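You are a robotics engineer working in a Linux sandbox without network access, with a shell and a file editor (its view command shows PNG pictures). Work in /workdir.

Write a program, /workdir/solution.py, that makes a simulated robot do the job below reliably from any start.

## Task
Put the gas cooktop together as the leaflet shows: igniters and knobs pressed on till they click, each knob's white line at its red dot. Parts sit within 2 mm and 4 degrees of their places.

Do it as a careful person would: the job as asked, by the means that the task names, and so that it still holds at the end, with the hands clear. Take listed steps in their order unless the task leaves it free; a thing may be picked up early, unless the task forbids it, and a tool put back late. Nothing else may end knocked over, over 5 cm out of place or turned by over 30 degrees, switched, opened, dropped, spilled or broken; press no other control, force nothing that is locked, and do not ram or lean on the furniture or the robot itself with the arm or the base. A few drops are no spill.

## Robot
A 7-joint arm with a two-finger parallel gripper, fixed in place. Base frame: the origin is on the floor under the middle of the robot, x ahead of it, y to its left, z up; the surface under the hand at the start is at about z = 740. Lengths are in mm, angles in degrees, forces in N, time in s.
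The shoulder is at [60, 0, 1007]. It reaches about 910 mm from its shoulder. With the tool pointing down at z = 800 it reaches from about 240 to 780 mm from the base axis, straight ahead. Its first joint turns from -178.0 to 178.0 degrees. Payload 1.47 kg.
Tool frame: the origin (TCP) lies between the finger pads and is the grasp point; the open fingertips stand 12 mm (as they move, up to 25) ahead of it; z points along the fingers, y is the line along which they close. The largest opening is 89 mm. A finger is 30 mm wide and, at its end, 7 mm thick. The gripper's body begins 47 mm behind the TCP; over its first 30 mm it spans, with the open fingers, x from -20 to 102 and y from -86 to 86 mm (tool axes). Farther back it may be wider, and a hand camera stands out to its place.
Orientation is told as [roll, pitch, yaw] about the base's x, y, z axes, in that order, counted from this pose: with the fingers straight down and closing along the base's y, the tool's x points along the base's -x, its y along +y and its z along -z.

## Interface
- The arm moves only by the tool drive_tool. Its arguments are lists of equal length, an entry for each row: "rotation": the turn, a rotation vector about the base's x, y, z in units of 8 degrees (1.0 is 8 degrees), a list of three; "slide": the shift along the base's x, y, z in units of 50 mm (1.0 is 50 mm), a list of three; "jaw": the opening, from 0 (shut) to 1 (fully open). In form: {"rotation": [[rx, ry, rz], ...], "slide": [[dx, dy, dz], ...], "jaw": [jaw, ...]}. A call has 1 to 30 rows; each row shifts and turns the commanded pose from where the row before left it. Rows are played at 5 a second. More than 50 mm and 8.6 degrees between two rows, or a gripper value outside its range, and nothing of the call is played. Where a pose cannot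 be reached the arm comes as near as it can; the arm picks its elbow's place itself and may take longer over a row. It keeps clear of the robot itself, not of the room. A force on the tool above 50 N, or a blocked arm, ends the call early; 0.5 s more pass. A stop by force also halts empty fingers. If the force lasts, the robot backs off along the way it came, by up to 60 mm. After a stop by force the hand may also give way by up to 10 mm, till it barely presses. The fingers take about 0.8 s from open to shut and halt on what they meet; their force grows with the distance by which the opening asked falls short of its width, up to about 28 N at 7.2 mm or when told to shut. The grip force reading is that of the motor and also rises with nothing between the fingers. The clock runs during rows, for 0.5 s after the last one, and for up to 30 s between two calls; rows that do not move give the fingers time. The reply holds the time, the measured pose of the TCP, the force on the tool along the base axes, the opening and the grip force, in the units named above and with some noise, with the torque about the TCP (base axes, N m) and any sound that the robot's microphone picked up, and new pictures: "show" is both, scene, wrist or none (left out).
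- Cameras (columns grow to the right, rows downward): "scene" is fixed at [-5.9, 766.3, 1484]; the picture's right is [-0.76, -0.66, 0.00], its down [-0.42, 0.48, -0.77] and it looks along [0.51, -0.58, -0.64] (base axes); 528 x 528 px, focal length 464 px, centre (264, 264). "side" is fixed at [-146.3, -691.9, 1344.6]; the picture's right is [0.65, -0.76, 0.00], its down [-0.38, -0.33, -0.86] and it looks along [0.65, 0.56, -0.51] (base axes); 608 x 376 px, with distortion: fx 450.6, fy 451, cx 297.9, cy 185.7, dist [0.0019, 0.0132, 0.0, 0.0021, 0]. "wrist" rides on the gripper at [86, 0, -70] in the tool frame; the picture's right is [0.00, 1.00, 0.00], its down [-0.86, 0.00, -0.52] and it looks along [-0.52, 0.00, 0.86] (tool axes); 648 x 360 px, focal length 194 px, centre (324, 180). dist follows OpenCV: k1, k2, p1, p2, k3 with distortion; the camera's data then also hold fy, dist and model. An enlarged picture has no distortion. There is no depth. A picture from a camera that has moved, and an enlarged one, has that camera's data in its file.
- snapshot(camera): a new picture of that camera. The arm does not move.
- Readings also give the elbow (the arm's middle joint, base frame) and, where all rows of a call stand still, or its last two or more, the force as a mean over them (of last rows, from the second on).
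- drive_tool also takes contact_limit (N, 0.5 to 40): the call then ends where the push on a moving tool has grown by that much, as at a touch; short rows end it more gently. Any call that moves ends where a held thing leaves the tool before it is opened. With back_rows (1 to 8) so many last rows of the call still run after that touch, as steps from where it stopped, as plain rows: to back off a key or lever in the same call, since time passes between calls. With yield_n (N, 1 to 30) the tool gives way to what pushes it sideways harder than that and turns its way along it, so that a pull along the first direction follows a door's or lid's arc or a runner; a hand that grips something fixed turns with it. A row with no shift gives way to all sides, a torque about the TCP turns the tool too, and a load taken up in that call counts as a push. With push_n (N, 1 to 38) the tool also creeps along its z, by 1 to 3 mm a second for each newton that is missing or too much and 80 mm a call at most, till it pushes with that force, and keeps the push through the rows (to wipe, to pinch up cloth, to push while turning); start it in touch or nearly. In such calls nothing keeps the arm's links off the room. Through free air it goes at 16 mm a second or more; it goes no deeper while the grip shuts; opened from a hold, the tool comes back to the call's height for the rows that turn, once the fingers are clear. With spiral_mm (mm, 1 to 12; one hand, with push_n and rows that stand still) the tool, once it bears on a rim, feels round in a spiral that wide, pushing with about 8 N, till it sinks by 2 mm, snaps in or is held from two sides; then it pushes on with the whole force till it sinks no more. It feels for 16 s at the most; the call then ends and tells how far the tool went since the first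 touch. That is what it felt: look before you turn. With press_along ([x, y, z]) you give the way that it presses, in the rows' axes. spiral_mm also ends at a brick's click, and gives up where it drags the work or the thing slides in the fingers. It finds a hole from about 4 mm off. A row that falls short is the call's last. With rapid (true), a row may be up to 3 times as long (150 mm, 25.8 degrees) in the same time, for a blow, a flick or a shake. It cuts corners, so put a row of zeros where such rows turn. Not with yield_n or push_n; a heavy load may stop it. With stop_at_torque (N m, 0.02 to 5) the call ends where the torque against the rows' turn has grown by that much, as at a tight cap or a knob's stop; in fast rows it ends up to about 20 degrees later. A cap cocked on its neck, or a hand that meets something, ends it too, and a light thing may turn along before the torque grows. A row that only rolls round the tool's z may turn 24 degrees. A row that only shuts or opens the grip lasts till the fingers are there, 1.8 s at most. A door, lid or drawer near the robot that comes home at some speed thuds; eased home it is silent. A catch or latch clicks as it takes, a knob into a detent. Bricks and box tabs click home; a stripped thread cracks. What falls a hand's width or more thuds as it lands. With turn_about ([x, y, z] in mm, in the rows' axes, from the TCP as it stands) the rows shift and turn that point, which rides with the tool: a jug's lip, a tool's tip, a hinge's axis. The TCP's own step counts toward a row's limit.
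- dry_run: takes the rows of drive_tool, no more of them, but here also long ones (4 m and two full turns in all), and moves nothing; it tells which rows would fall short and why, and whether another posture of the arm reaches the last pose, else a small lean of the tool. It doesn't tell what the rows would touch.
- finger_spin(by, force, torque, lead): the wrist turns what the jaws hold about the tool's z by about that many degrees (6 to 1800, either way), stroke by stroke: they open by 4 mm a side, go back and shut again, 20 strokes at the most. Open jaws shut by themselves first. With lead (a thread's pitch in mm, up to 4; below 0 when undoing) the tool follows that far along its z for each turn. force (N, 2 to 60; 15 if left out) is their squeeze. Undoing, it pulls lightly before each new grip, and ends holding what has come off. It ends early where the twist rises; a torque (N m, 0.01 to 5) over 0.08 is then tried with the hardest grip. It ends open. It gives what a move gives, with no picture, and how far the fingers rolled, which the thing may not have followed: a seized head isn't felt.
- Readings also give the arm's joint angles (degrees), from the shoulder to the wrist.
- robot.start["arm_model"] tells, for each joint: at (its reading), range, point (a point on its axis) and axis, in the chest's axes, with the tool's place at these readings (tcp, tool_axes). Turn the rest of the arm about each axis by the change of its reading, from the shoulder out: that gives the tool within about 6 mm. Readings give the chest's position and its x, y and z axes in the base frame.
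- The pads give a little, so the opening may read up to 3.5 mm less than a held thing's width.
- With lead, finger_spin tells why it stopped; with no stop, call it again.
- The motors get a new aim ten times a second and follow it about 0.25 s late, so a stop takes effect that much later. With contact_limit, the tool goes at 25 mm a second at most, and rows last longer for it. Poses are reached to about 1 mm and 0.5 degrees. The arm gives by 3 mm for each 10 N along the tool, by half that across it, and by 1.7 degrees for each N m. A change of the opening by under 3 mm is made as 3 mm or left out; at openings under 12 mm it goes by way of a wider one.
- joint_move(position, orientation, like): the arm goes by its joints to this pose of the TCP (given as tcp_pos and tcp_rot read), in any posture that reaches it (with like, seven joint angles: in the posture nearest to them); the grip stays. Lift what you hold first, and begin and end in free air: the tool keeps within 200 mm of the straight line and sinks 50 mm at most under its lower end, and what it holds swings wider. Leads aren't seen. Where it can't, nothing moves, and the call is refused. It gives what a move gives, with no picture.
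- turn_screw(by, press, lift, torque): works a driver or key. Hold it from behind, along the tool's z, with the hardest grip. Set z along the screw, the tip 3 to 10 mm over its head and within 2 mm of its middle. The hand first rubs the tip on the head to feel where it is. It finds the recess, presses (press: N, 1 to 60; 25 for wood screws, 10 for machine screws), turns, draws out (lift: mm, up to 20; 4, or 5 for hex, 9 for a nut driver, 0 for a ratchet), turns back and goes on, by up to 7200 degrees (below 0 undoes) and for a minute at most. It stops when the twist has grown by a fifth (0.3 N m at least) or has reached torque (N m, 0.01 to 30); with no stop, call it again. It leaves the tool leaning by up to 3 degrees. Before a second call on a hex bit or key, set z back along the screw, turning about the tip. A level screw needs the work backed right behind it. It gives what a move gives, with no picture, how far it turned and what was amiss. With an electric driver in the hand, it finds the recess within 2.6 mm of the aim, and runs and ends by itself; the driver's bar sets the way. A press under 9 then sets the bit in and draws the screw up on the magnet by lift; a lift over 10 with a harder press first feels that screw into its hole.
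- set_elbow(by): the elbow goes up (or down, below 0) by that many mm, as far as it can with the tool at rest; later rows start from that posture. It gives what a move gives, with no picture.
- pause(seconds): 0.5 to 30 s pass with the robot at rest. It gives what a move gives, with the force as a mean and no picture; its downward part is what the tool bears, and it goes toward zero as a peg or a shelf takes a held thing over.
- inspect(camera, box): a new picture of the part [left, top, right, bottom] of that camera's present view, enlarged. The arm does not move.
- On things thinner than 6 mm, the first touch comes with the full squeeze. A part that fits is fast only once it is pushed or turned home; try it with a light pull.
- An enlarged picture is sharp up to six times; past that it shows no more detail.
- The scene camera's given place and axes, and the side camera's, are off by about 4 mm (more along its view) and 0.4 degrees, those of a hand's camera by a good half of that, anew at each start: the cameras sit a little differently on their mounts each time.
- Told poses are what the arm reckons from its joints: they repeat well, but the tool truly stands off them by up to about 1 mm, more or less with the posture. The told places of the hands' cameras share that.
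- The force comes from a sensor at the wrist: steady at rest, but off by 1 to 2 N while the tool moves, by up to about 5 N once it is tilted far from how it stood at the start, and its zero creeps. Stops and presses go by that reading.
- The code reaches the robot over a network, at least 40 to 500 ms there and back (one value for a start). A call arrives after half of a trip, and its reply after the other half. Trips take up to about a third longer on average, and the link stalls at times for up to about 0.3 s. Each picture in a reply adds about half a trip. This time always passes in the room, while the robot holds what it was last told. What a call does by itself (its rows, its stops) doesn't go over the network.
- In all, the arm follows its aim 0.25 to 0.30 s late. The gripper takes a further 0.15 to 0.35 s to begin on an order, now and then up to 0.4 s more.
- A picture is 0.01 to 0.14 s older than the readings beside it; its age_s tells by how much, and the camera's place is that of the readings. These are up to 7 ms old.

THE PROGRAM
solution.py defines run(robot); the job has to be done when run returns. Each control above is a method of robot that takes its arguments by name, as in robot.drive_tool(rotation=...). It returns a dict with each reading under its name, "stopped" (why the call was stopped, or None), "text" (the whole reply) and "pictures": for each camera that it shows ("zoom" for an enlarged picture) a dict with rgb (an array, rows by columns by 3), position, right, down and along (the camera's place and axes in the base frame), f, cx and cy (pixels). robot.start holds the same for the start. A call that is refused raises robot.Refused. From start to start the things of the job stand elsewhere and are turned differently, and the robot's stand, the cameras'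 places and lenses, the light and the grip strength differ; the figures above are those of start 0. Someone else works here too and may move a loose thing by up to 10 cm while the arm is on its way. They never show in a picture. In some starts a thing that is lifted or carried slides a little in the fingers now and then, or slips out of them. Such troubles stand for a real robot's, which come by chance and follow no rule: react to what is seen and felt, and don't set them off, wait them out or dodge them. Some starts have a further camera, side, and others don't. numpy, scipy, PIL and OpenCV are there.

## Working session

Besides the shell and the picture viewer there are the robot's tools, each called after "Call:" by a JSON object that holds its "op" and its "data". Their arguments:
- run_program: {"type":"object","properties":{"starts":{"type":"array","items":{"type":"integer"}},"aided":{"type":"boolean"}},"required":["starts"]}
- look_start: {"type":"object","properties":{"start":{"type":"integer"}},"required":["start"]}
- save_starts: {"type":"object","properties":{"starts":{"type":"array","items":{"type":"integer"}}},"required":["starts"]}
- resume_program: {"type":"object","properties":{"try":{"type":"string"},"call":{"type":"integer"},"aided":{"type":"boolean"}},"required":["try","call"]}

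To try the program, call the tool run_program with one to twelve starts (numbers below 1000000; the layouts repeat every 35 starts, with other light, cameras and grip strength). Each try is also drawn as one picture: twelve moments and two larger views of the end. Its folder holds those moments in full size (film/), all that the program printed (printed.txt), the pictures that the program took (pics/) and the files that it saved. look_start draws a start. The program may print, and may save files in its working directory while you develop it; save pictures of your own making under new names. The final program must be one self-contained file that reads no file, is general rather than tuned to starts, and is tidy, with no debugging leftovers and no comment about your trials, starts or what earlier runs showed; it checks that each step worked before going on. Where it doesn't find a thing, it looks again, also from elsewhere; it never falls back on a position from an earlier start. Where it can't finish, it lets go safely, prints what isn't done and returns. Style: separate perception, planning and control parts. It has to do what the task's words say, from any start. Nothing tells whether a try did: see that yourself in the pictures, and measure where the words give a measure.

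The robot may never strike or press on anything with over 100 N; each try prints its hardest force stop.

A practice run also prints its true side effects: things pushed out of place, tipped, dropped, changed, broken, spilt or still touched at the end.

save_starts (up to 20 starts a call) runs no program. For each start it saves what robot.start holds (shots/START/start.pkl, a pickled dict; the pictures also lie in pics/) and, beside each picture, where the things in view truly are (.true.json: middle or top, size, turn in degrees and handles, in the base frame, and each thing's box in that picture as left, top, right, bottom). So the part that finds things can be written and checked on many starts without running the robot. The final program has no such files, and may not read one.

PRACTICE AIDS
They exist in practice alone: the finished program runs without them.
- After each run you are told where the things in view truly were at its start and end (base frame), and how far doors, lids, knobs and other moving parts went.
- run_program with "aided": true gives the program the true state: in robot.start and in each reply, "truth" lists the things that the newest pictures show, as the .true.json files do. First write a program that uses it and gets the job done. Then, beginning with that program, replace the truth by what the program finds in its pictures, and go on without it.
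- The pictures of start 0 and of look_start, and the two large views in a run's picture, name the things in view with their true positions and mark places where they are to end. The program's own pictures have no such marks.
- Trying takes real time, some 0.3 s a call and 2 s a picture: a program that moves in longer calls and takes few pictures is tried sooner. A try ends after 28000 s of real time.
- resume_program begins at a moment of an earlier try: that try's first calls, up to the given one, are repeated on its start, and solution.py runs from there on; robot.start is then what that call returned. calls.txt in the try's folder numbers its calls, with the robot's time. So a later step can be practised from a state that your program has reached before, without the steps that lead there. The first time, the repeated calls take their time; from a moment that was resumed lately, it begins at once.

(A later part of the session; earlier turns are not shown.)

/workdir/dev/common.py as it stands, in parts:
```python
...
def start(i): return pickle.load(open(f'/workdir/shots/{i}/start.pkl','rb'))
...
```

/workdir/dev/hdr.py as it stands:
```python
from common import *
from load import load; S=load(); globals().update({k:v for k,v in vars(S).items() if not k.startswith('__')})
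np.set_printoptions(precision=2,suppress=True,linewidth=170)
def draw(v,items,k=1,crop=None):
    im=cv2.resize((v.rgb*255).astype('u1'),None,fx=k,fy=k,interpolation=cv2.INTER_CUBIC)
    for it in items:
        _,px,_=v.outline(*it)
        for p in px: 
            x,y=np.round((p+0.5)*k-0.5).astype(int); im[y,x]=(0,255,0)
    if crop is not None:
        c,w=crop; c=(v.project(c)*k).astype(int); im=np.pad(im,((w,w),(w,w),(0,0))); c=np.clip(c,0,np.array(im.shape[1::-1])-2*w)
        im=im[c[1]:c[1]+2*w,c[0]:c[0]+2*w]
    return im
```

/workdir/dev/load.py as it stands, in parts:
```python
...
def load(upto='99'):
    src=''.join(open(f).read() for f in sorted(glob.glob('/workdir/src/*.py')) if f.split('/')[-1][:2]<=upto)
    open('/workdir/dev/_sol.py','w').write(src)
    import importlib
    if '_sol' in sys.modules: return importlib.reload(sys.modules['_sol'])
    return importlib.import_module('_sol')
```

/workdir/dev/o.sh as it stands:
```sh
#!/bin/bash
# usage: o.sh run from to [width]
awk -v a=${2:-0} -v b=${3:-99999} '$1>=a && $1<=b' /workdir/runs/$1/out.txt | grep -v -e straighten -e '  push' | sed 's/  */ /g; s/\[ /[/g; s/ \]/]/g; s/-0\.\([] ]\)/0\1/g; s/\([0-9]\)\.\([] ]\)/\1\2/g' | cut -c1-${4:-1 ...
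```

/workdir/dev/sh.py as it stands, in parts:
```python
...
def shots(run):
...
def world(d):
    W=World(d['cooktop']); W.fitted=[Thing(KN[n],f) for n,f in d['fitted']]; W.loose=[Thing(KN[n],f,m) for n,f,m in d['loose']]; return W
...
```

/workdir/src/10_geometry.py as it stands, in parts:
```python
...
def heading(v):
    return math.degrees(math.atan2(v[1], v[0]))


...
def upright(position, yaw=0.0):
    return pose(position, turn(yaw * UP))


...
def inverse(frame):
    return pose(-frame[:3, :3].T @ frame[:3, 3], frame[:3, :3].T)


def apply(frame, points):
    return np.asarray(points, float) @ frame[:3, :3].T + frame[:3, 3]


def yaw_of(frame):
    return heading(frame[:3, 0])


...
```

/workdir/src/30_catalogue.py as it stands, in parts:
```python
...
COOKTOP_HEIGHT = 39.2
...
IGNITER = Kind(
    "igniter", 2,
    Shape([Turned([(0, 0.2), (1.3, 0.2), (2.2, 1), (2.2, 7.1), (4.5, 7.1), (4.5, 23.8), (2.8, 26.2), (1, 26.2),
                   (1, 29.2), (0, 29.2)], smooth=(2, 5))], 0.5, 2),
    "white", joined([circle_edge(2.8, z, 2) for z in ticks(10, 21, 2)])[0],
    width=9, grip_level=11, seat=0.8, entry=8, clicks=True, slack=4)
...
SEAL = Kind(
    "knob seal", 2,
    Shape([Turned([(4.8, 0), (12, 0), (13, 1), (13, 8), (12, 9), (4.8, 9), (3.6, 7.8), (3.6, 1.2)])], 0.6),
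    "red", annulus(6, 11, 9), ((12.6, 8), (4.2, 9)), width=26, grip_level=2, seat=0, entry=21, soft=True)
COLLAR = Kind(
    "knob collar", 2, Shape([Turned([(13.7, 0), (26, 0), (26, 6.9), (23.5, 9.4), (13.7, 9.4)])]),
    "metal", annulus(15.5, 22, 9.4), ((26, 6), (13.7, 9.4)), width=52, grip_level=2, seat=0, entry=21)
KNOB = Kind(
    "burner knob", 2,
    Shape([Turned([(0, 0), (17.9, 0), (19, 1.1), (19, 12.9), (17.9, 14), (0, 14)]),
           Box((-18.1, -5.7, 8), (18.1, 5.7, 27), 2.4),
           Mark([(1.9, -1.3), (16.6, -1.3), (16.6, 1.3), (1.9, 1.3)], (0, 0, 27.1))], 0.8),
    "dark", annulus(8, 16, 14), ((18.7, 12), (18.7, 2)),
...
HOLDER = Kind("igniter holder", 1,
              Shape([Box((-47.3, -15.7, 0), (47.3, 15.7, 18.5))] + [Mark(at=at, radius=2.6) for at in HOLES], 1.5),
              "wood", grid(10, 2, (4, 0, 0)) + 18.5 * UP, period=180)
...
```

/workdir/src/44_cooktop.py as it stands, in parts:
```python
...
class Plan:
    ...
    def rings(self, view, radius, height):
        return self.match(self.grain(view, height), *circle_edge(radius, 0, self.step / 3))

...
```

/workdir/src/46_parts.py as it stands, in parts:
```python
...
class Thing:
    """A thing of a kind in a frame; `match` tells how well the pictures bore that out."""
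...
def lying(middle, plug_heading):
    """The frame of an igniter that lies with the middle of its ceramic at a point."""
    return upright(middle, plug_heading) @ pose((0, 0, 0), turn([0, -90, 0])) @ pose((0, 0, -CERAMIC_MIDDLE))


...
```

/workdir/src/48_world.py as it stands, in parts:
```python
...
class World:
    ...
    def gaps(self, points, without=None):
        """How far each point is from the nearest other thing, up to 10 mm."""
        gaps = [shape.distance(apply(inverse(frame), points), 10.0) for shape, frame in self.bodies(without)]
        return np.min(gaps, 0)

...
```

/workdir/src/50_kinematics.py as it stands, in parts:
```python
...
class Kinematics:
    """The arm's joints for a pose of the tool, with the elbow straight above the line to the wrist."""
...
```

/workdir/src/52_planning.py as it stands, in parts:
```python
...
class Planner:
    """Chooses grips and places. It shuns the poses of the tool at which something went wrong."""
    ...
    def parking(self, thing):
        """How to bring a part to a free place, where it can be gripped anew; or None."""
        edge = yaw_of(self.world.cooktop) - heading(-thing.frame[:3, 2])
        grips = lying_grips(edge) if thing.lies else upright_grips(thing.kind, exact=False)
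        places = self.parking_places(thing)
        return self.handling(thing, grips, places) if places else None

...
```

Call:
{"op": "run_program", "data": {"starts": [62,63,64,65,66,35,36,37]}}

```text
start 62: the program ran to its end; ended at 1044 s after 601 calls; force stops 0; side effects: none; picture: runs/045_start62/film.png
truly, at the start (base frame, mm): large burner base middle [477.0, 381.0, 749.0], turned 24.0 degrees; large burner crown middle [400.0, 526.0, 749.0], turned 100.0 degrees; large burner cap middle [504.0, 530.0, 747.0], turned -92.0 degrees; pan support middle [766.0, 420.0, 766.0], turned 13.0 degrees; knob seal middle [341.0, -31.0, 744.0], turned 155.0 degrees; knob collar middle [360.0, -112.0, 745.0], turned 170.0 degrees; small burner base middle [465.0, -342.0, 749.0], turned -86.0 degrees; small burner crown middle [449.0, -462.0, 749.0], turned -154.0 degrees; small burner cap middle [362.0, -322.0, 747.0], turned 127.0 degrees; pan support middle [754.0, -347.0, 766.0], turned 60.0 degrees; knob seal middle [392.0, 44.0, 744.0], turned 84.0 degrees; knob collar middle [378.0, -234.0, 745.0], turned 8.0 degrees; igniter middle [391.0, 91.0, 744.0], turned -90.0 degrees; burner knob middle [343.0, 289.0, 753.0], turned -176.0 degrees; igniter middle [359.0, 168.0, 744.0], turned -175.0 degrees; burner knob middle [374.0, 220.0, 753.0], turned -154.0 degrees
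truly, at the end (base frame, mm): large burner base middle [571.0, 192.0, 788.0], turned -90.0 degrees; large burner crown middle [570.0, 192.0, 799.0], turned 60.0 degrees; large burner cap middle [571.0, 192.0, 809.0], turned -122.0 degrees; pan support middle [571.0, 2.0, 805.0], turned -90.0 degrees; knob seal middle [510.0, -153.0, 783.0], turned 148.0 degrees; knob collar middle [632.0, -153.0, 784.0], turned 170.0 degrees; small burner base middle [571.0, 2.0, 788.0], turned -90.0 degrees; small burner crown middle [571.0, 1.0, 799.0], turned -104.0 degrees; small burner cap middle [571.0, 1.0, 809.0], turned 177.0 degrees; pan support middle [571.0, 191.0, 805.0], turned 90.0 degrees; knob seal middle [631.0, -153.0, 783.0], turned 115.0 degrees; knob collar middle [511.0, -153.0, 784.0], turned 28.0 degrees; burner knob middle [510.0, -153.0, 802.0], turned -90.0 degrees; igniter middle [610.0, 192.0, 795.0], turned 50.0 degrees; burner knob middle [630.0, -153.0, 802.0], turned -90.0 degrees; gas cooktop middle [570.0, 42.0, 770.0], turned -90.0 degrees
large burner base: it slipped out of the fingers
large burner crown: it no longer shows where it lay
pan support: it has slid too far in the fingers
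The cooktop is put together.

start 63: the program ran to its end; ended at 1146 s after 544 calls; force stops 0; side effects: none; picture: runs/045_start63/film.png
truly, at the start (base frame, mm): large burner base middle [622.0, -76.0, 749.0], turned 180.0 degrees; large burner crown middle [725.0, 18.0, 749.0], turned 152.0 degrees; large burner cap middle [559.0, 67.0, 747.0], turned 92.0 degrees; pan support middle [820.0, -207.0, 766.0], turned 120.0 degrees; knob seal middle [108.0, -499.0, 744.0], turned 20.0 degrees; knob collar middle [175.0, -335.0, 745.0], turned -140.0 degrees; small burner base middle [185.0, -642.0, 749.0], turned -43.0 degrees; small burner crown middle [64.0, -630.0, 749.0], turned -43.0 degrees; small burner cap middle [40.0, -533.0, 747.0], turned 108.0 degrees; pan support middle [278.0, -758.0, 766.0], turned 45.0 degrees; knob seal middle [261.0, -283.0, 744.0], turned 43.0 degrees; knob collar middle [95.0, -413.0, 745.0], turned 108.0 degrees; igniter middle [378.0, -187.0, 744.0], turned -131.0 degrees; burner knob middle [495.0, -19.0, 753.0], turned -178.0 degrees; igniter middle [284.0, -209.0, 744.0], turned -91.0 degrees; burner knob middle [458.0, -82.0, 753.0], turned -150.0 degrees
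truly, at the end (base frame, mm): large burner base middle [539.0, -268.0, 788.0], turned -135.0 degrees; large burner crown middle [539.0, -267.0, 799.0], turned 123.0 degrees; large burner cap middle [539.0, -267.0, 809.0], turned 62.0 degrees; pan support middle [539.0, -267.0, 805.0], turned -135.0 degrees; knob seal middle [338.0, -554.0, 783.0], turned 25.0 degrees; knob collar middle [337.0, -554.0, 784.0], turned -130.0 degrees; small burner base middle [405.0, -403.0, 788.0], turned -135.0 degrees; small burner crown middle [405.0, -403.0, 799.0], turned -3.0 degrees; small burner cap middle [405.0, -402.0, 809.0], turned 158.0 degrees; pan support middle [404.0, -402.0, 805.0], turned -45.0 degrees; knob seal middle [253.0, -469.0, 783.0], turned 25.0 degrees; knob collar middle [253.0, -469.0, 784.0], turned 128.0 degrees; igniter middle [429.0, -426.0, 795.0], turned -139.0 degrees; burner knob middle [252.0, -469.0, 802.0], turned -135.0 degrees; igniter middle [567.0, -296.0, 795.0], turned 1.0 degrees; burner knob middle [337.0, -554.0, 802.0], turned -135.0 degrees
igniter: it slipped out of the fingers
The cooktop is put together.

start 64: the program ran to its end; ended at 929 s after 539 calls; force stops 0; side effects: none; picture: runs/045_start64/film.png
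truly, at the start (base frame, mm): large burner base middle [126.0, 558.0, 749.0], turned 113.0 degrees; large burner crown middle [12.0, 625.0, 749.0], turned -75.0 degrees; large burner cap middle [16.0, 489.0, 747.0], turned -51.0 degrees; pan support middle [303.0, 754.0, 766.0], turned 67.0 degrees; knob seal middle [220.0, 252.0, 744.0], turned 167.0 degrees; knob collar middle [417.0, 91.0, 745.0], turned -127.0 degrees; small burner base middle [619.0, 7.0, 749.0], turned 101.0 degrees; small burner crown middle [758.0, -4.0, 749.0], turned -44.0 degrees; small burner cap middle [558.0, -89.0, 747.0], turned -138.0 degrees; pan support middle [782.0, 187.0, 766.0], turned 142.0 degrees; knob seal middle [343.0, 147.0, 744.0], turned 99.0 degrees; knob collar middle [497.0, 38.0, 745.0], turned -43.0 degrees; igniter middle [208.0, 309.0, 744.0], turned -135.0 degrees; burner knob middle [91.0, 431.0, 753.0], turned 75.0 degrees; igniter middle [259.0, 306.0, 744.0], turned -97.0 degrees; burner knob middle [132.0, 362.0, 753.0], turned -111.0 degrees
truly, at the end (base frame, mm): large burner base middle [339.0, 468.0, 788.0], turned -45.0 degrees; large burner crown middle [338.0, 468.0, 799.0], turned -115.0 degrees; large burner cap middle [338.0, 468.0, 809.0], turned -91.0 degrees; pan support middle [473.0, 334.0, 805.0], turned -45.0 degrees; knob seal middle [625.0, 267.0, 783.0], turned 148.0 degrees; knob collar middle [539.0, 182.0, 784.0], turned -117.0 degrees; small burner base middle [473.0, 334.0, 788.0], turned -46.0 degrees; small burner crown middle [473.0, 334.0, 799.0], turned -4.0 degrees; small burner cap middle [473.0, 334.0, 809.0], turned -89.0 degrees; pan support middle [338.0, 469.0, 805.0], turned 135.0 degrees; knob seal middle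 [540.0, 182.0, 783.0], turned 99.0 degrees; knob collar middle [625.0, 267.0, 784.0], turned -23.0 degrees; burner knob middle [624.0, 267.0, 802.0], turned -45.0 degrees; burner knob middle [540.0, 182.0, 802.0], turned -45.0 degrees; gas cooktop middle [444.0, 362.0, 770.0], turned -45.0 degrees; cooktop leaflet middle [640.0, 558.0, 873.0], turned -45.0 degrees
The cooktop is put together.

start 65: the program ran to its end; ended at 1110 s after 589 calls; force stops 0; side effects: none; picture: runs/045_start65/film.png
truly, at the start (base frame, mm): large burner base middle [512.0, 342.0, 749.0], turned -97.0 degrees; large burner crown middle [580.0, 466.0, 749.0], turned 28.0 degrees; large burner cap middle [390.0, 392.0, 747.0], turned 126.0 degrees; pan support middle [779.0, 398.0, 766.0], turned -71.0 degrees; knob seal middle [386.0, -283.0, 744.0], turned -145.0 degrees; knob collar middle [380.0, -192.0, 745.0], turned -87.0 degrees; small burner base middle [572.0, -382.0, 749.0], turned -34.0 degrees; small burner crown middle [519.0, -500.0, 749.0], turned 133.0 degrees; small burner cap middle [386.0, -412.0, 747.0], turned -35.0 degrees; pan support middle [751.0, -421.0, 766.0], turned 9.0 degrees; knob seal middle [382.0, -102.0, 744.0], turned 43.0 degrees; knob collar middle [365.0, -20.0, 745.0], turned -144.0 degrees; igniter middle [335.0, 73.0, 744.0], turned -141.0 degrees; burner knob middle [414.0, 298.0, 753.0], turned 158.0 degrees; igniter middle [342.0, 19.0, 744.0], turned -122.0 degrees; burner knob middle [348.0, 132.0, 753.0], turned 46.0 degrees
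truly, at the end (base frame, mm): large burner base middle [571.0, 142.0, 788.0], turned -90.0 degrees; large burner crown middle [571.0, 142.0, 799.0], turned 8.0 degrees; large burner cap middle [571.0, 141.0, 809.0], turned 97.0 degrees; pan support middle [571.0, -48.0, 805.0], turned -90.0 degrees; knob seal middle [510.0, -203.0, 783.0], turned -124.0 degrees; knob collar middle [631.0, -204.0, 784.0], turned -77.0 degrees; small burner base middle [571.0, -48.0, 788.0], turned -90.0 degrees; small burner crown middle [571.0, -48.0, 799.0], turned 172.0 degrees; small burner cap middle [570.0, -48.0, 809.0], turned 5.0 degrees; pan support middle [570.0, 142.0, 805.0], turned 90.0 degrees; knob seal middle [630.0, -204.0, 783.0], turned 43.0 degrees; knob collar middle [510.0, -203.0, 784.0], turned 131.0 degrees; igniter middle [604.0, -48.0, 795.0], turned -27.0 degrees; burner knob middle [630.0, -203.0, 802.0], turned -90.0 degrees; igniter middle [610.0, 142.0, 795.0], turned -8.0 degrees; burner knob middle [510.0, -203.0, 802.0], turned -90.0 degrees
igniter: it does not lie as it was laid
pan support: it has slid too far in the fingers
pan support: it slipped out of the fingers
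The cooktop is put together.

start 66: the program ran to its end; ended at 1049 s after 541 calls; force stops 0; side effects: none; picture: runs/045_start66/film.png
truly, at the start (base frame, mm): large burner base middle [643.0, -147.0, 749.0], turned -131.0 degrees; large burner crown middle [675.0, -27.0, 749.0], turned 129.0 degrees; large burner cap middle [501.0, -14.0, 747.0], turned 61.0 degrees; pan support middle [846.0, -274.0, 766.0], turned -105.0 degrees; knob seal middle [263.0, -281.0, 744.0], turned -79.0 degrees; knob collar middle [183.0, -310.0, 745.0], turned -180.0 degrees; small burner base middle [93.0, -607.0, 749.0], turned -105.0 degrees; small burner crown middle [-63.0, -591.0, 749.0], turned -24.0 degrees; small burner cap middle [-20.0, -528.0, 747.0], turned -131.0 degrees; pan support middle [212.0, -761.0, 766.0], turned -120.0 degrees; knob seal middle [139.0, -376.0, 744.0], turned -139.0 degrees; knob collar middle [70.0, -461.0, 745.0], turned -140.0 degrees; igniter middle [335.0, -160.0, 744.0], turned 95.0 degrees; burner knob middle [524.0, -104.0, 753.0], turned 30.0 degrees; igniter middle [302.0, -185.0, 744.0], turned 146.0 degrees; burner knob middle [416.0, -120.0, 753.0], turned -180.0 degrees
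truly, at the end (base frame, mm): large burner base middle [504.0, -303.0, 788.0], turned -135.0 degrees; large burner crown middle [504.0, -303.0, 799.0], turned 99.0 degrees; large burner cap middle [503.0, -303.0, 809.0], turned 31.0 degrees; pan support middle [369.0, -438.0, 805.0], turned 135.0 degrees; knob seal middle [218.0, -504.0, 783.0], turned -49.0 degrees; knob collar middle [302.0, -590.0, 784.0], turned 180.0 degrees; small burner base middle [369.0, -438.0, 788.0], turned -135.0 degrees; small burner crown middle [369.0, -437.0, 799.0], turned 26.0 degrees; small burner cap middle [369.0, -437.0, 809.0], turned -91.0 degrees; pan support middle [504.0, -303.0, 805.0], turned 45.0 degrees; knob seal middle [302.0, -590.0, 783.0], turned -129.0 degrees; knob collar middle [218.0, -505.0, 784.0], turned -130.0 degrees; igniter middle [532.0, -331.0, 795.0], turned -8.0 degrees; burner knob middle [217.0, -504.0, 802.0], turned -135.0 degrees; igniter middle [393.0, -461.0, 795.0], turned -49.0 degrees; burner knob middle [302.0, -589.0, 802.0], turned -135.0 degrees
large burner base: it no longer shows where it lay
The cooktop is put together.

start 35: the program ran to its end; ended at 1002 s after 542 calls; force stops 0; side effects: none; picture: runs/045_start35/film.png
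truly, at the start (base frame, mm): large burner base middle [473.0, 380.0, 749.0], turned -119.0 degrees; large burner crown middle [464.0, 528.0, 749.0], turned -164.0 degrees; large burner cap middle [361.0, 513.0, 747.0], turned -141.0 degrees; pan support middle [701.0, 439.0, 766.0], turned -6.0 degrees; knob seal middle [388.0, -149.0, 744.0], turned 103.0 degrees; knob collar middle [380.0, 6.0, 745.0], turned 168.0 degrees; small burner base middle [483.0, -366.0, 749.0], turned 165.0 degrees; small burner crown middle [596.0, -382.0, 749.0], turned -91.0 degrees; small burner cap middle [382.0, -449.0, 747.0], turned 179.0 degrees; pan support middle [783.0, -391.0, 766.0], turned -47.0 degrees; knob seal middle [392.0, 196.0, 744.0], turned -81.0 degrees; knob collar middle [369.0, -253.0, 745.0], turned 128.0 degrees; igniter middle [331.0, 174.0, 744.0], turned -79.0 degrees; burner knob middle [353.0, 377.0, 753.0], turned 28.0 degrees; igniter middle [396.0, 107.0, 744.0], turned 97.0 degrees; burner knob middle [386.0, 266.0, 753.0], turned 172.0 degrees
truly, at the end (base frame, mm): large burner base middle [570.0, 192.0, 788.0], turned -90.0 degrees; large burner crown middle [570.0, 192.0, 799.0], turned 168.0 degrees; large burner cap middle [570.0, 192.0, 809.0], turned 179.0 degrees; pan support middle [571.0, 192.0, 805.0], turned 90.0 degrees; knob seal middle [511.0, -153.0, 783.0], turned 104.0 degrees; knob collar middle [510.0, -153.0, 784.0], turned 149.0 degrees; small burner base middle [571.0, 2.0, 788.0], turned -90.0 degrees; small burner crown middle [571.0, 2.0, 799.0], turned -51.0 degrees; small burner cap middle [571.0, 2.0, 809.0], turned -131.0 degrees; pan support middle [570.0, 1.0, 805.0], turned 90.0 degrees; knob seal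 middle [631.0, -153.0, 783.0], turned -130.0 degrees; knob collar middle [631.0, -154.0, 784.0], turned 148.0 degrees; igniter middle [604.0, 2.0, 795.0], turned 5.0 degrees; burner knob middle [630.0, -153.0, 802.0], turned -90.0 degrees; igniter middle [610.0, 192.0, 795.0], turned 110.0 degrees; burner knob middle [510.0, -153.0, 802.0], turned -90.0 degrees
igniter: the fingers did not get hold of it
The cooktop is put together.

start 36: the program ran to its end; ended at 336 s after 164 calls; force stops 0; side effects: none; picture: runs/045_start36/film.png
truly, at the start (base frame, mm): large burner base middle [586.0, -36.0, 749.0], turned 130.0 degrees; large burner crown middle [780.0, -28.0, 749.0], turned -81.0 degrees; large burner cap middle [687.0, 33.0, 747.0], turned 116.0 degrees; pan support middle [839.0, -224.0, 766.0], turned 86.0 degrees; knob seal middle [208.0, -314.0, 744.0], turned 114.0 degrees; knob collar middle [32.0, -670.0, 745.0], turned -132.0 degrees; small burner base middle [130.0, -606.0, 749.0], turned -155.0 degrees; small burner crown middle [-65.0, -541.0, 749.0], turned 163.0 degrees; small burner cap middle [64.0, -503.0, 747.0], turned 72.0 degrees; pan support middle [293.0, -787.0, 766.0], turned 78.0 degrees; knob seal middle [104.0, -447.0, 744.0], turned 69.0 degrees; knob collar middle [154.0, -362.0, 745.0], turned 69.0 degrees; igniter middle [359.0, -202.0, 744.0], turned -146.0 degrees; burner knob middle [470.0, -77.0, 753.0], turned -48.0 degrees; igniter middle [237.0, -280.0, 744.0], turned -90.0 degrees; burner knob middle [410.0, -105.0, 753.0], turned 158.0 degrees
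truly, at the end (base frame, mm): large burner base middle [586.0, -36.0, 749.0], turned 130.0 degrees; large burner crown middle [780.0, -28.0, 749.0], turned -81.0 degrees; large burner cap middle [687.0, 33.0, 747.0], turned 116.0 degrees; pan support middle [839.0, -224.0, 766.0], turned 86.0 degrees; knob seal middle [208.0, -314.0, 744.0], turned 114.0 degrees; knob collar middle [32.0, -670.0, 745.0], turned -132.0 degrees; small burner base middle [130.0, -606.0, 749.0], turned -155.0 degrees; small burner crown middle [-65.0, -541.0, 749.0], turned 163.0 degrees; small burner cap middle [64.0, -503.0, 747.0], turned 72.0 degrees; pan support middle [293.0, -787.0, 766.0], turned 78.0 degrees; knob seal middle [104.0, -447.0, 744.0], turned 69.0 degrees; knob collar middle [154.0, -362.0, 745.0], turned 69.0 degrees; igniter middle [434.0, -179.0, 745.0], turned 125.0 degrees; burner knob middle [470.0, -77.0, 753.0], turned -48.0 degrees; igniter middle [567.0, -296.0, 795.0], turned 22.0 degrees; burner knob middle [489.0, -8.0, 753.0], turned 135.0 degrees
igniter: it no longer shows where it lay
igniter: there was no room to grip it
igniter: there was no room to grip it
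igniter: there was no room to grip it
igniter: there was no room to grip it
igniter: there was no room to grip it
igniter: there was no room to grip it
igniter: there was no room to grip it
igniter: there was no room to grip it
igniter: there was no room to grip it
Stopped: the igniter could not be fitted. Not fitted: igniter, large burner base, small burner base, large burner crown, small burner crown, large burner cap, small burner cap, knob seal, knob seal, knob collar, knob collar, burner knob, burner knob, pan support, pan support.

start 37: the program ran to its end; ended at 936 s after 540 calls; force stops 0; side effects: none; picture: runs/045_start37/film.png
truly, at the start (base frame, mm): large burner base middle [529.0, 404.0, 749.0], turned -90.0 degrees; large burner crown middle [487.0, 577.0, 749.0], turned 134.0 degrees; large burner cap middle [408.0, 430.0, 747.0], turned 31.0 degrees; pan support middle [738.0, 421.0, 766.0], turned -14.0 degrees; knob seal middle [426.0, 47.0, 744.0], turned 10.0 degrees; knob collar middle [413.0, -124.0, 745.0], turned -63.0 degrees; small burner base middle [535.0, -290.0, 749.0], turned -62.0 degrees; small burner crown middle [437.0, -412.0, 749.0], turned 91.0 degrees; small burner cap middle [410.0, -335.0, 747.0], turned -4.0 degrees; pan support middle [739.0, -353.0, 766.0], turned 38.0 degrees; knob seal middle [380.0, -5.0, 744.0], turned -76.0 degrees; knob collar middle [428.0, -256.0, 745.0], turned -102.0 degrees; igniter middle [404.0, 184.0, 744.0], turned -95.0 degrees; burner knob middle [431.0, 320.0, 753.0], turned -45.0 degrees; igniter middle [453.0, 51.0, 744.0], turned 180.0 degrees; burner knob middle [423.0, 246.0, 753.0], turned -42.0 degrees
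truly, at the end (base frame, mm): large burner base middle [620.0, 192.0, 788.0], turned -90.0 degrees; large burner crown middle [619.0, 191.0, 799.0], turned 105.0 degrees; large burner cap middle [619.0, 191.0, 809.0], turned 1.0 degrees; pan support middle [621.0, 191.0, 805.0], turned 0.0 degrees; knob collar middle [681.0, -154.0, 784.0], turned -47.0 degrees; small burner base middle [620.0, 1.0, 788.0], turned -90.0 degrees; small burner crown middle [620.0, 1.0, 799.0], turned 141.0 degrees; small burner cap middle [620.0, 1.0, 809.0], turned 35.0 degrees; pan support middle [620.0, 1.0, 805.0], turned 90.0 degrees; knob seal middle [680.0, -154.0, 783.0], turned -86.0 degrees; knob collar middle [559.0, -153.0, 784.0], turned -91.0 degrees; igniter middle [654.0, 2.0, 795.0], turned -41.0 degrees; burner knob middle [680.0, -153.0, 802.0], turned -90.0 degrees; igniter middle [660.0, 192.0, 795.0], turned 109.0 degrees; burner knob middle [560.0, -153.0, 802.0], turned -90.0 degrees; gas cooktop middle [620.0, 42.0, 770.0], turned -90.0 degrees
large burner base: it no longer shows where it lay
The cooktop is put together.
```

```bash
cd /workdir; python dev/ev.py 045 | sed 's/|*[0-9]* REFUSED[^|]*//g';  for r in runs/045_*; do echo $(basename $r) $(grep -h " burner \(large\|small\) " $r/out.txt | awk '{$1="";$2="";print}' | sed 's/  */ /g' | cut -c1-30 | head -8); done
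```

```text
045_start35 58 cost 10.5 igniter|113 SETBACK igniter the fingers did not get hold of it|123 cost 18.7 igniter|542 END cpu 74
045_start36 |105 cost 9.6 igniter|109 again 0.27 [0.9 2.1 7.9] igniter|109 SETBACK igniter it no longer shows where it lay|117 lead-none|149 SETBACK igniter there was no room to grip it|155 SETBACK igniter there was no room to grip it|156 SETBACK igniter there was no room to grip it|157 SETBACK igniter there was no room to grip it|158 SETBACK igniter there was no room to grip it|159 SETBACK igniter there was no room to grip it|160 SETBACK igniter there was no room to grip it|161 SETBACK igniter there was no room to grip it|162 SETBACK igniter there was no room to grip it|164 END cpu 84
045_start37 160 again 0.1 [ 3.1 0.3 -94.8] large burner base|160 SETBACK large burner base it no longer shows where it lay|540 END cpu 76
045_start62 107 cost 16.8 igniter|165 SETBACK large burner base it slipped out of the fingers|229 again 0.08 [2.5 0.4 0. ] large burner crown|229 SETBACK large burner crown it no longer shows where it lay|534 held 0.55 [0.86, 3.7, -0.0, -5.0, 0.0, -5.0, 0.2] pan support|538 held 0.41 [0.85, 11.3, 0.1, -6.8, 0.0, -12.2, 0.1] pan support|538 SETBACK pan support it has slid too far in the fingers|541 held 0.26 [0.83, 23.8, 0.2, -5.9, 0.0, -24.7, -0.2] pan support|601 END cpu 83
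045_start63 |72 SETBACK igniter it slipped out of the fingers|540 check 0.89 [-0.3 0. 1.6] pan support|544 END cpu 77
045_start64 539 END cpu 72
045_start65 57 cost 20.4 igniter|79 parked 0.34 [ 2.9 -34.6 0. ] igniter|79 SETBACK igniter it does not lie as it was laid|516 held 0.24 [0.61, 55.7, -0.1, -18.5, 0.1, -49.8, 0.1] pan support|516 SETBACK pan support it has slid too far in the fingers|517 held 0.61 [0.78, -2.9, -0.1, 6.4, 0.0, -4.1, -0.0] pan support|546 SETBACK pan support it slipped out of the fingers|564 held 0.54 [0.82, 3.9, 0.4, -7.0, -0.0, -4.7, -0.1] pan support|589 END cpu 85
045_start66 |115 cost 12.6 igniter|147 held 0.67 [] igniter|166 again 0.12 [ -3.2 2.1 -33.6] large burner base|166 SETBACK large burner base it no longer shows where it lay|541 END cpu 74
045_start35 large 0.0 [0.7 0.1] small 0.0 [ 0.9 -0.1]
045_start36
045_start37 large 0.0 [-0.5 -1.3] small 0.0 [ 0.4 -0.9]
045_start62 large 0.0 [ 0.7 -0.2] small 0.0 [ 0.6 -1. ]
045_start63 large 0.0 [ 0.2 -0.4] small 0.0 [ 0.3 -0.8]
045_start64 large 0.0 [0.7 0.1] small 0.0 [0.4 0.4]
045_start65 large 0.0 [ 1.2 -0.4] small 0.0 [ 0.2 -0.1]
045_start66 large 0.0 [ 0.1 -0.7] small 0.0 [ 0. -0.4]
```

```bash
cd /workdir; dev/o.sh 045_start36 100 170 170 | head -40; cd dev; python sh.py 045_start36 | cut -c1-1500 | tr '|' '\n' | tail -22 | tr '\n' '|'
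```

```text
101 check 0.81 [0.3 0.5 0]
105 take igniter [-173 69 -35] m 0.85 cost 9.6 open 37 w 29 at [21 7 16] lean 0 roll -11 2
109 again 0.27 [0.9 2.1 7.9]
109 SETBACK igniter it no longer shows where it lay
115 REFUSED [-28.3 -45.4 -22.9 170.4 -20.5 34.9 1.7] [-46.11 -43.08 0 170.91 7.25 33.38 -17.46] [279.88 -216 899.27]
117 cooktop 0.86 688 [0.2 0.5 0.3 0]
117 stray [([-176.0, 69.0, -36.0], 90, 0.26, True), ([-205.0, 172.0, -35.0], 90, 0.0, False)]
117 stray [([-203.0, 166.0, 0.0], 92, 0.67, False), ([-204.0, 168.0, -11.0], 92, 0.65, True), ([-202.0, 169.0, -13.0], 93, 0.62, False)]
117 lead igniter [-173 68 -40] 250 None
125 REFUSED [-18 -50.4 -17.9 168.3 -13.8 56.6 -18.2] [-34.7 -48.54 0 168.54 3.19 55.46 -31.58] [267.03 -133.05 896.38]
128 REFUSED [-19.9 -43.5 -17.1 162.8 -12.4 60 -81.2] [-37.38 -41.88 0 163.17 1.4 58.76 -93.28] [262.7 -150.14 901.7]
130 cooktop 0.87 1492 [0.6 -0.1 -1.5 0.2]
130 stray [([-136.0, 139.0, -35.0], 88, 0.84, True), ([-136.0, 139.0, -35.0], 89, 0.82, True), ([-174.0, 69.0, -34.0], 90, 0.08, True)]
130 lead igniter [-145 69 -38] 230 (array([-136.4, 139 , -33.8]), 90, 0.8)
134 take burner knob [-205 175 -25] m 0.96 cost 0.4 open 23 w 11 at [0 0 41] lean 0 roll 84 46
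138 again 0.88 [-0.2 0.2 0.2]
141 down False [0.6 0.1 0.8]
142 shut 12.2 27.3
145 landed [1.1 -0.1 2.1]
149 parked 0.89 [-0.1 -0.4 -0.2]
149 SETBACK igniter there was no room to grip it
153 REFUSED [-22 -43.8 -12.3 160.6 -2.4 63.2 -94.3] [-34.82 -42.87 0 160.69 7.02 63.39 -102.63] [277.71 -124.15 919.04]
155 SETBACK igniter there was no room to grip it
156 SETBACK igniter there was no room to grip it
157 SETBACK igniter there was no room to grip it
158 SETBACK igniter there was no room to grip it
159 SETBACK igniter there was no room to grip it
160 SETBACK igniter there was no room to grip it
161 SETBACK igniter there was no room to grip it
162 SETBACK igniter there was no room to grip it
164 END cpu 84
 78 zoom_on<park | 81 zoom_on<approach | 90 zoom_on<sight_load | 91 sight_cooktop<poise | 101 zoom_on<fit_part | 105 view_from_above<revisit | 109 zoom_on<approach | 113 view_from_above<search | 117 view_from_above<search | 121 view_from_above<search | 130 view_from_above<search | 134 view_from_above<revisit | 138 zoom_on<approach | 149 zoom_on<park | 155 view_from_above<revisit | 156 view_from_above<revisit | 157 view_from_above<revisit | 158 view_from_above<revisit | 159 view_from_above<revisit | 160 view_from_above<revisit | 161 view_from_above<revisit | 162 view_from_above<revisit|
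```

```bash
cd /workdir/dev; python sh.py 045_start36 121r 130r 130n 156r; python - <<'E'
from sh import *
d=shots('045_start36')[156]; W=world(d)
for t in W.loose:
    if t.kind is IGNITER: print(apply(inverse(W.cooktop),t.middle), heading(-t.frame[:3,2])-yaw_of(W.cooktop), t.match)
E
```

```text
[-136.84  139.15  -33.8 ] -101.23443653216353 0.4374501456746147
```

View /tmp/a.png

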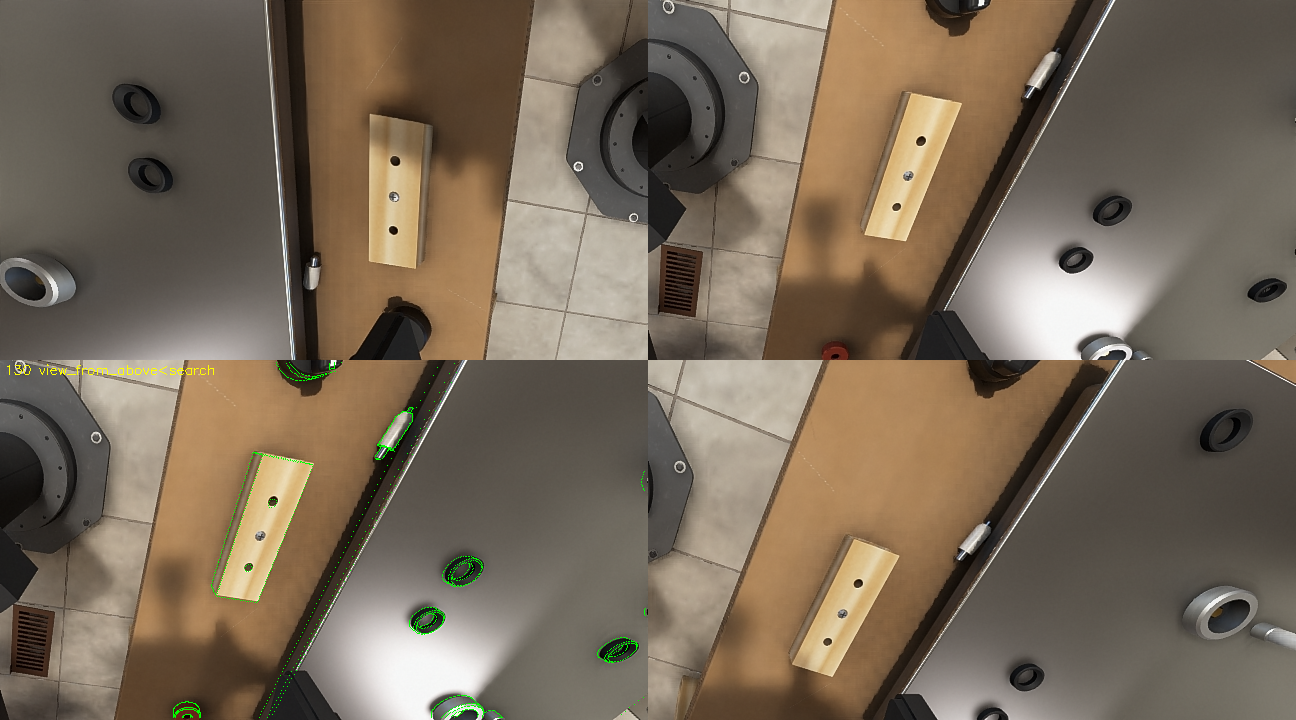

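```bash
cd /workdir/dev; cat > u9.py <<'E'
from sh import *
S.say=lambda *a:None
d=shots('045_start36')[156]; W=world(d); K=Kinematics(pickle.load(open('/workdir/shots/1/start.pkl','rb'))); P=Planner(K,W)
W.loose=[t for t in W.loose if t.kind is HOLDER]
for x in (-133,-137,-141,-144,-147,-151):
    out=[]
    for a in (90,105,120,135,150,180,-150,-135,-120,-105):
        t=Thing(IGNITER,W.cooktop@lying(np.array([x,139,-COOKTOP_HEIGHT+4.5]),a))
        if W.gaps(apply(t.frame,t.kind.shape.skin)).min()<0: out.append('  . '); continue
        h=P.parking(t); out.append(f'{h.cost:4.0f}' if h else '  X ')
    print('ign',x,*out,flush=True)
for k in (SEAL,KNOB,COLLAR):
    out=[]
    for gap in (0.5,2,4,7,10):
        t=Thing(k,W.cooktop@upright([-127-k.rings[0][0]-gap-.4,139,-COOKTOP_HEIGHT],60)); h=P.parking(t); out.append(f'{h.cost:4.0f}' if h else '  X ')
    print(k.name,*out)
E
OMP_NUM_THREADS=1 python u9.py
```

```text
ign -133   X    .    .    .    .    .    .    .    .    . 
ign -137   X    X    X    .    .    .    .    .    X    X 
ign -141   X    X    X    X    X    X    X    X    X    X 
ign -144   29   34   31   27   25   18   24   27   31   X 
ign -147   24   30   26   24   21   14   21   24   26   35
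ign -151   16   21   17   14   11    5   11   14   17   21
knob seal   X    X    16   11    8
burner knob   18   16   13    9    7
knob collar    7    4    3    2    2
```

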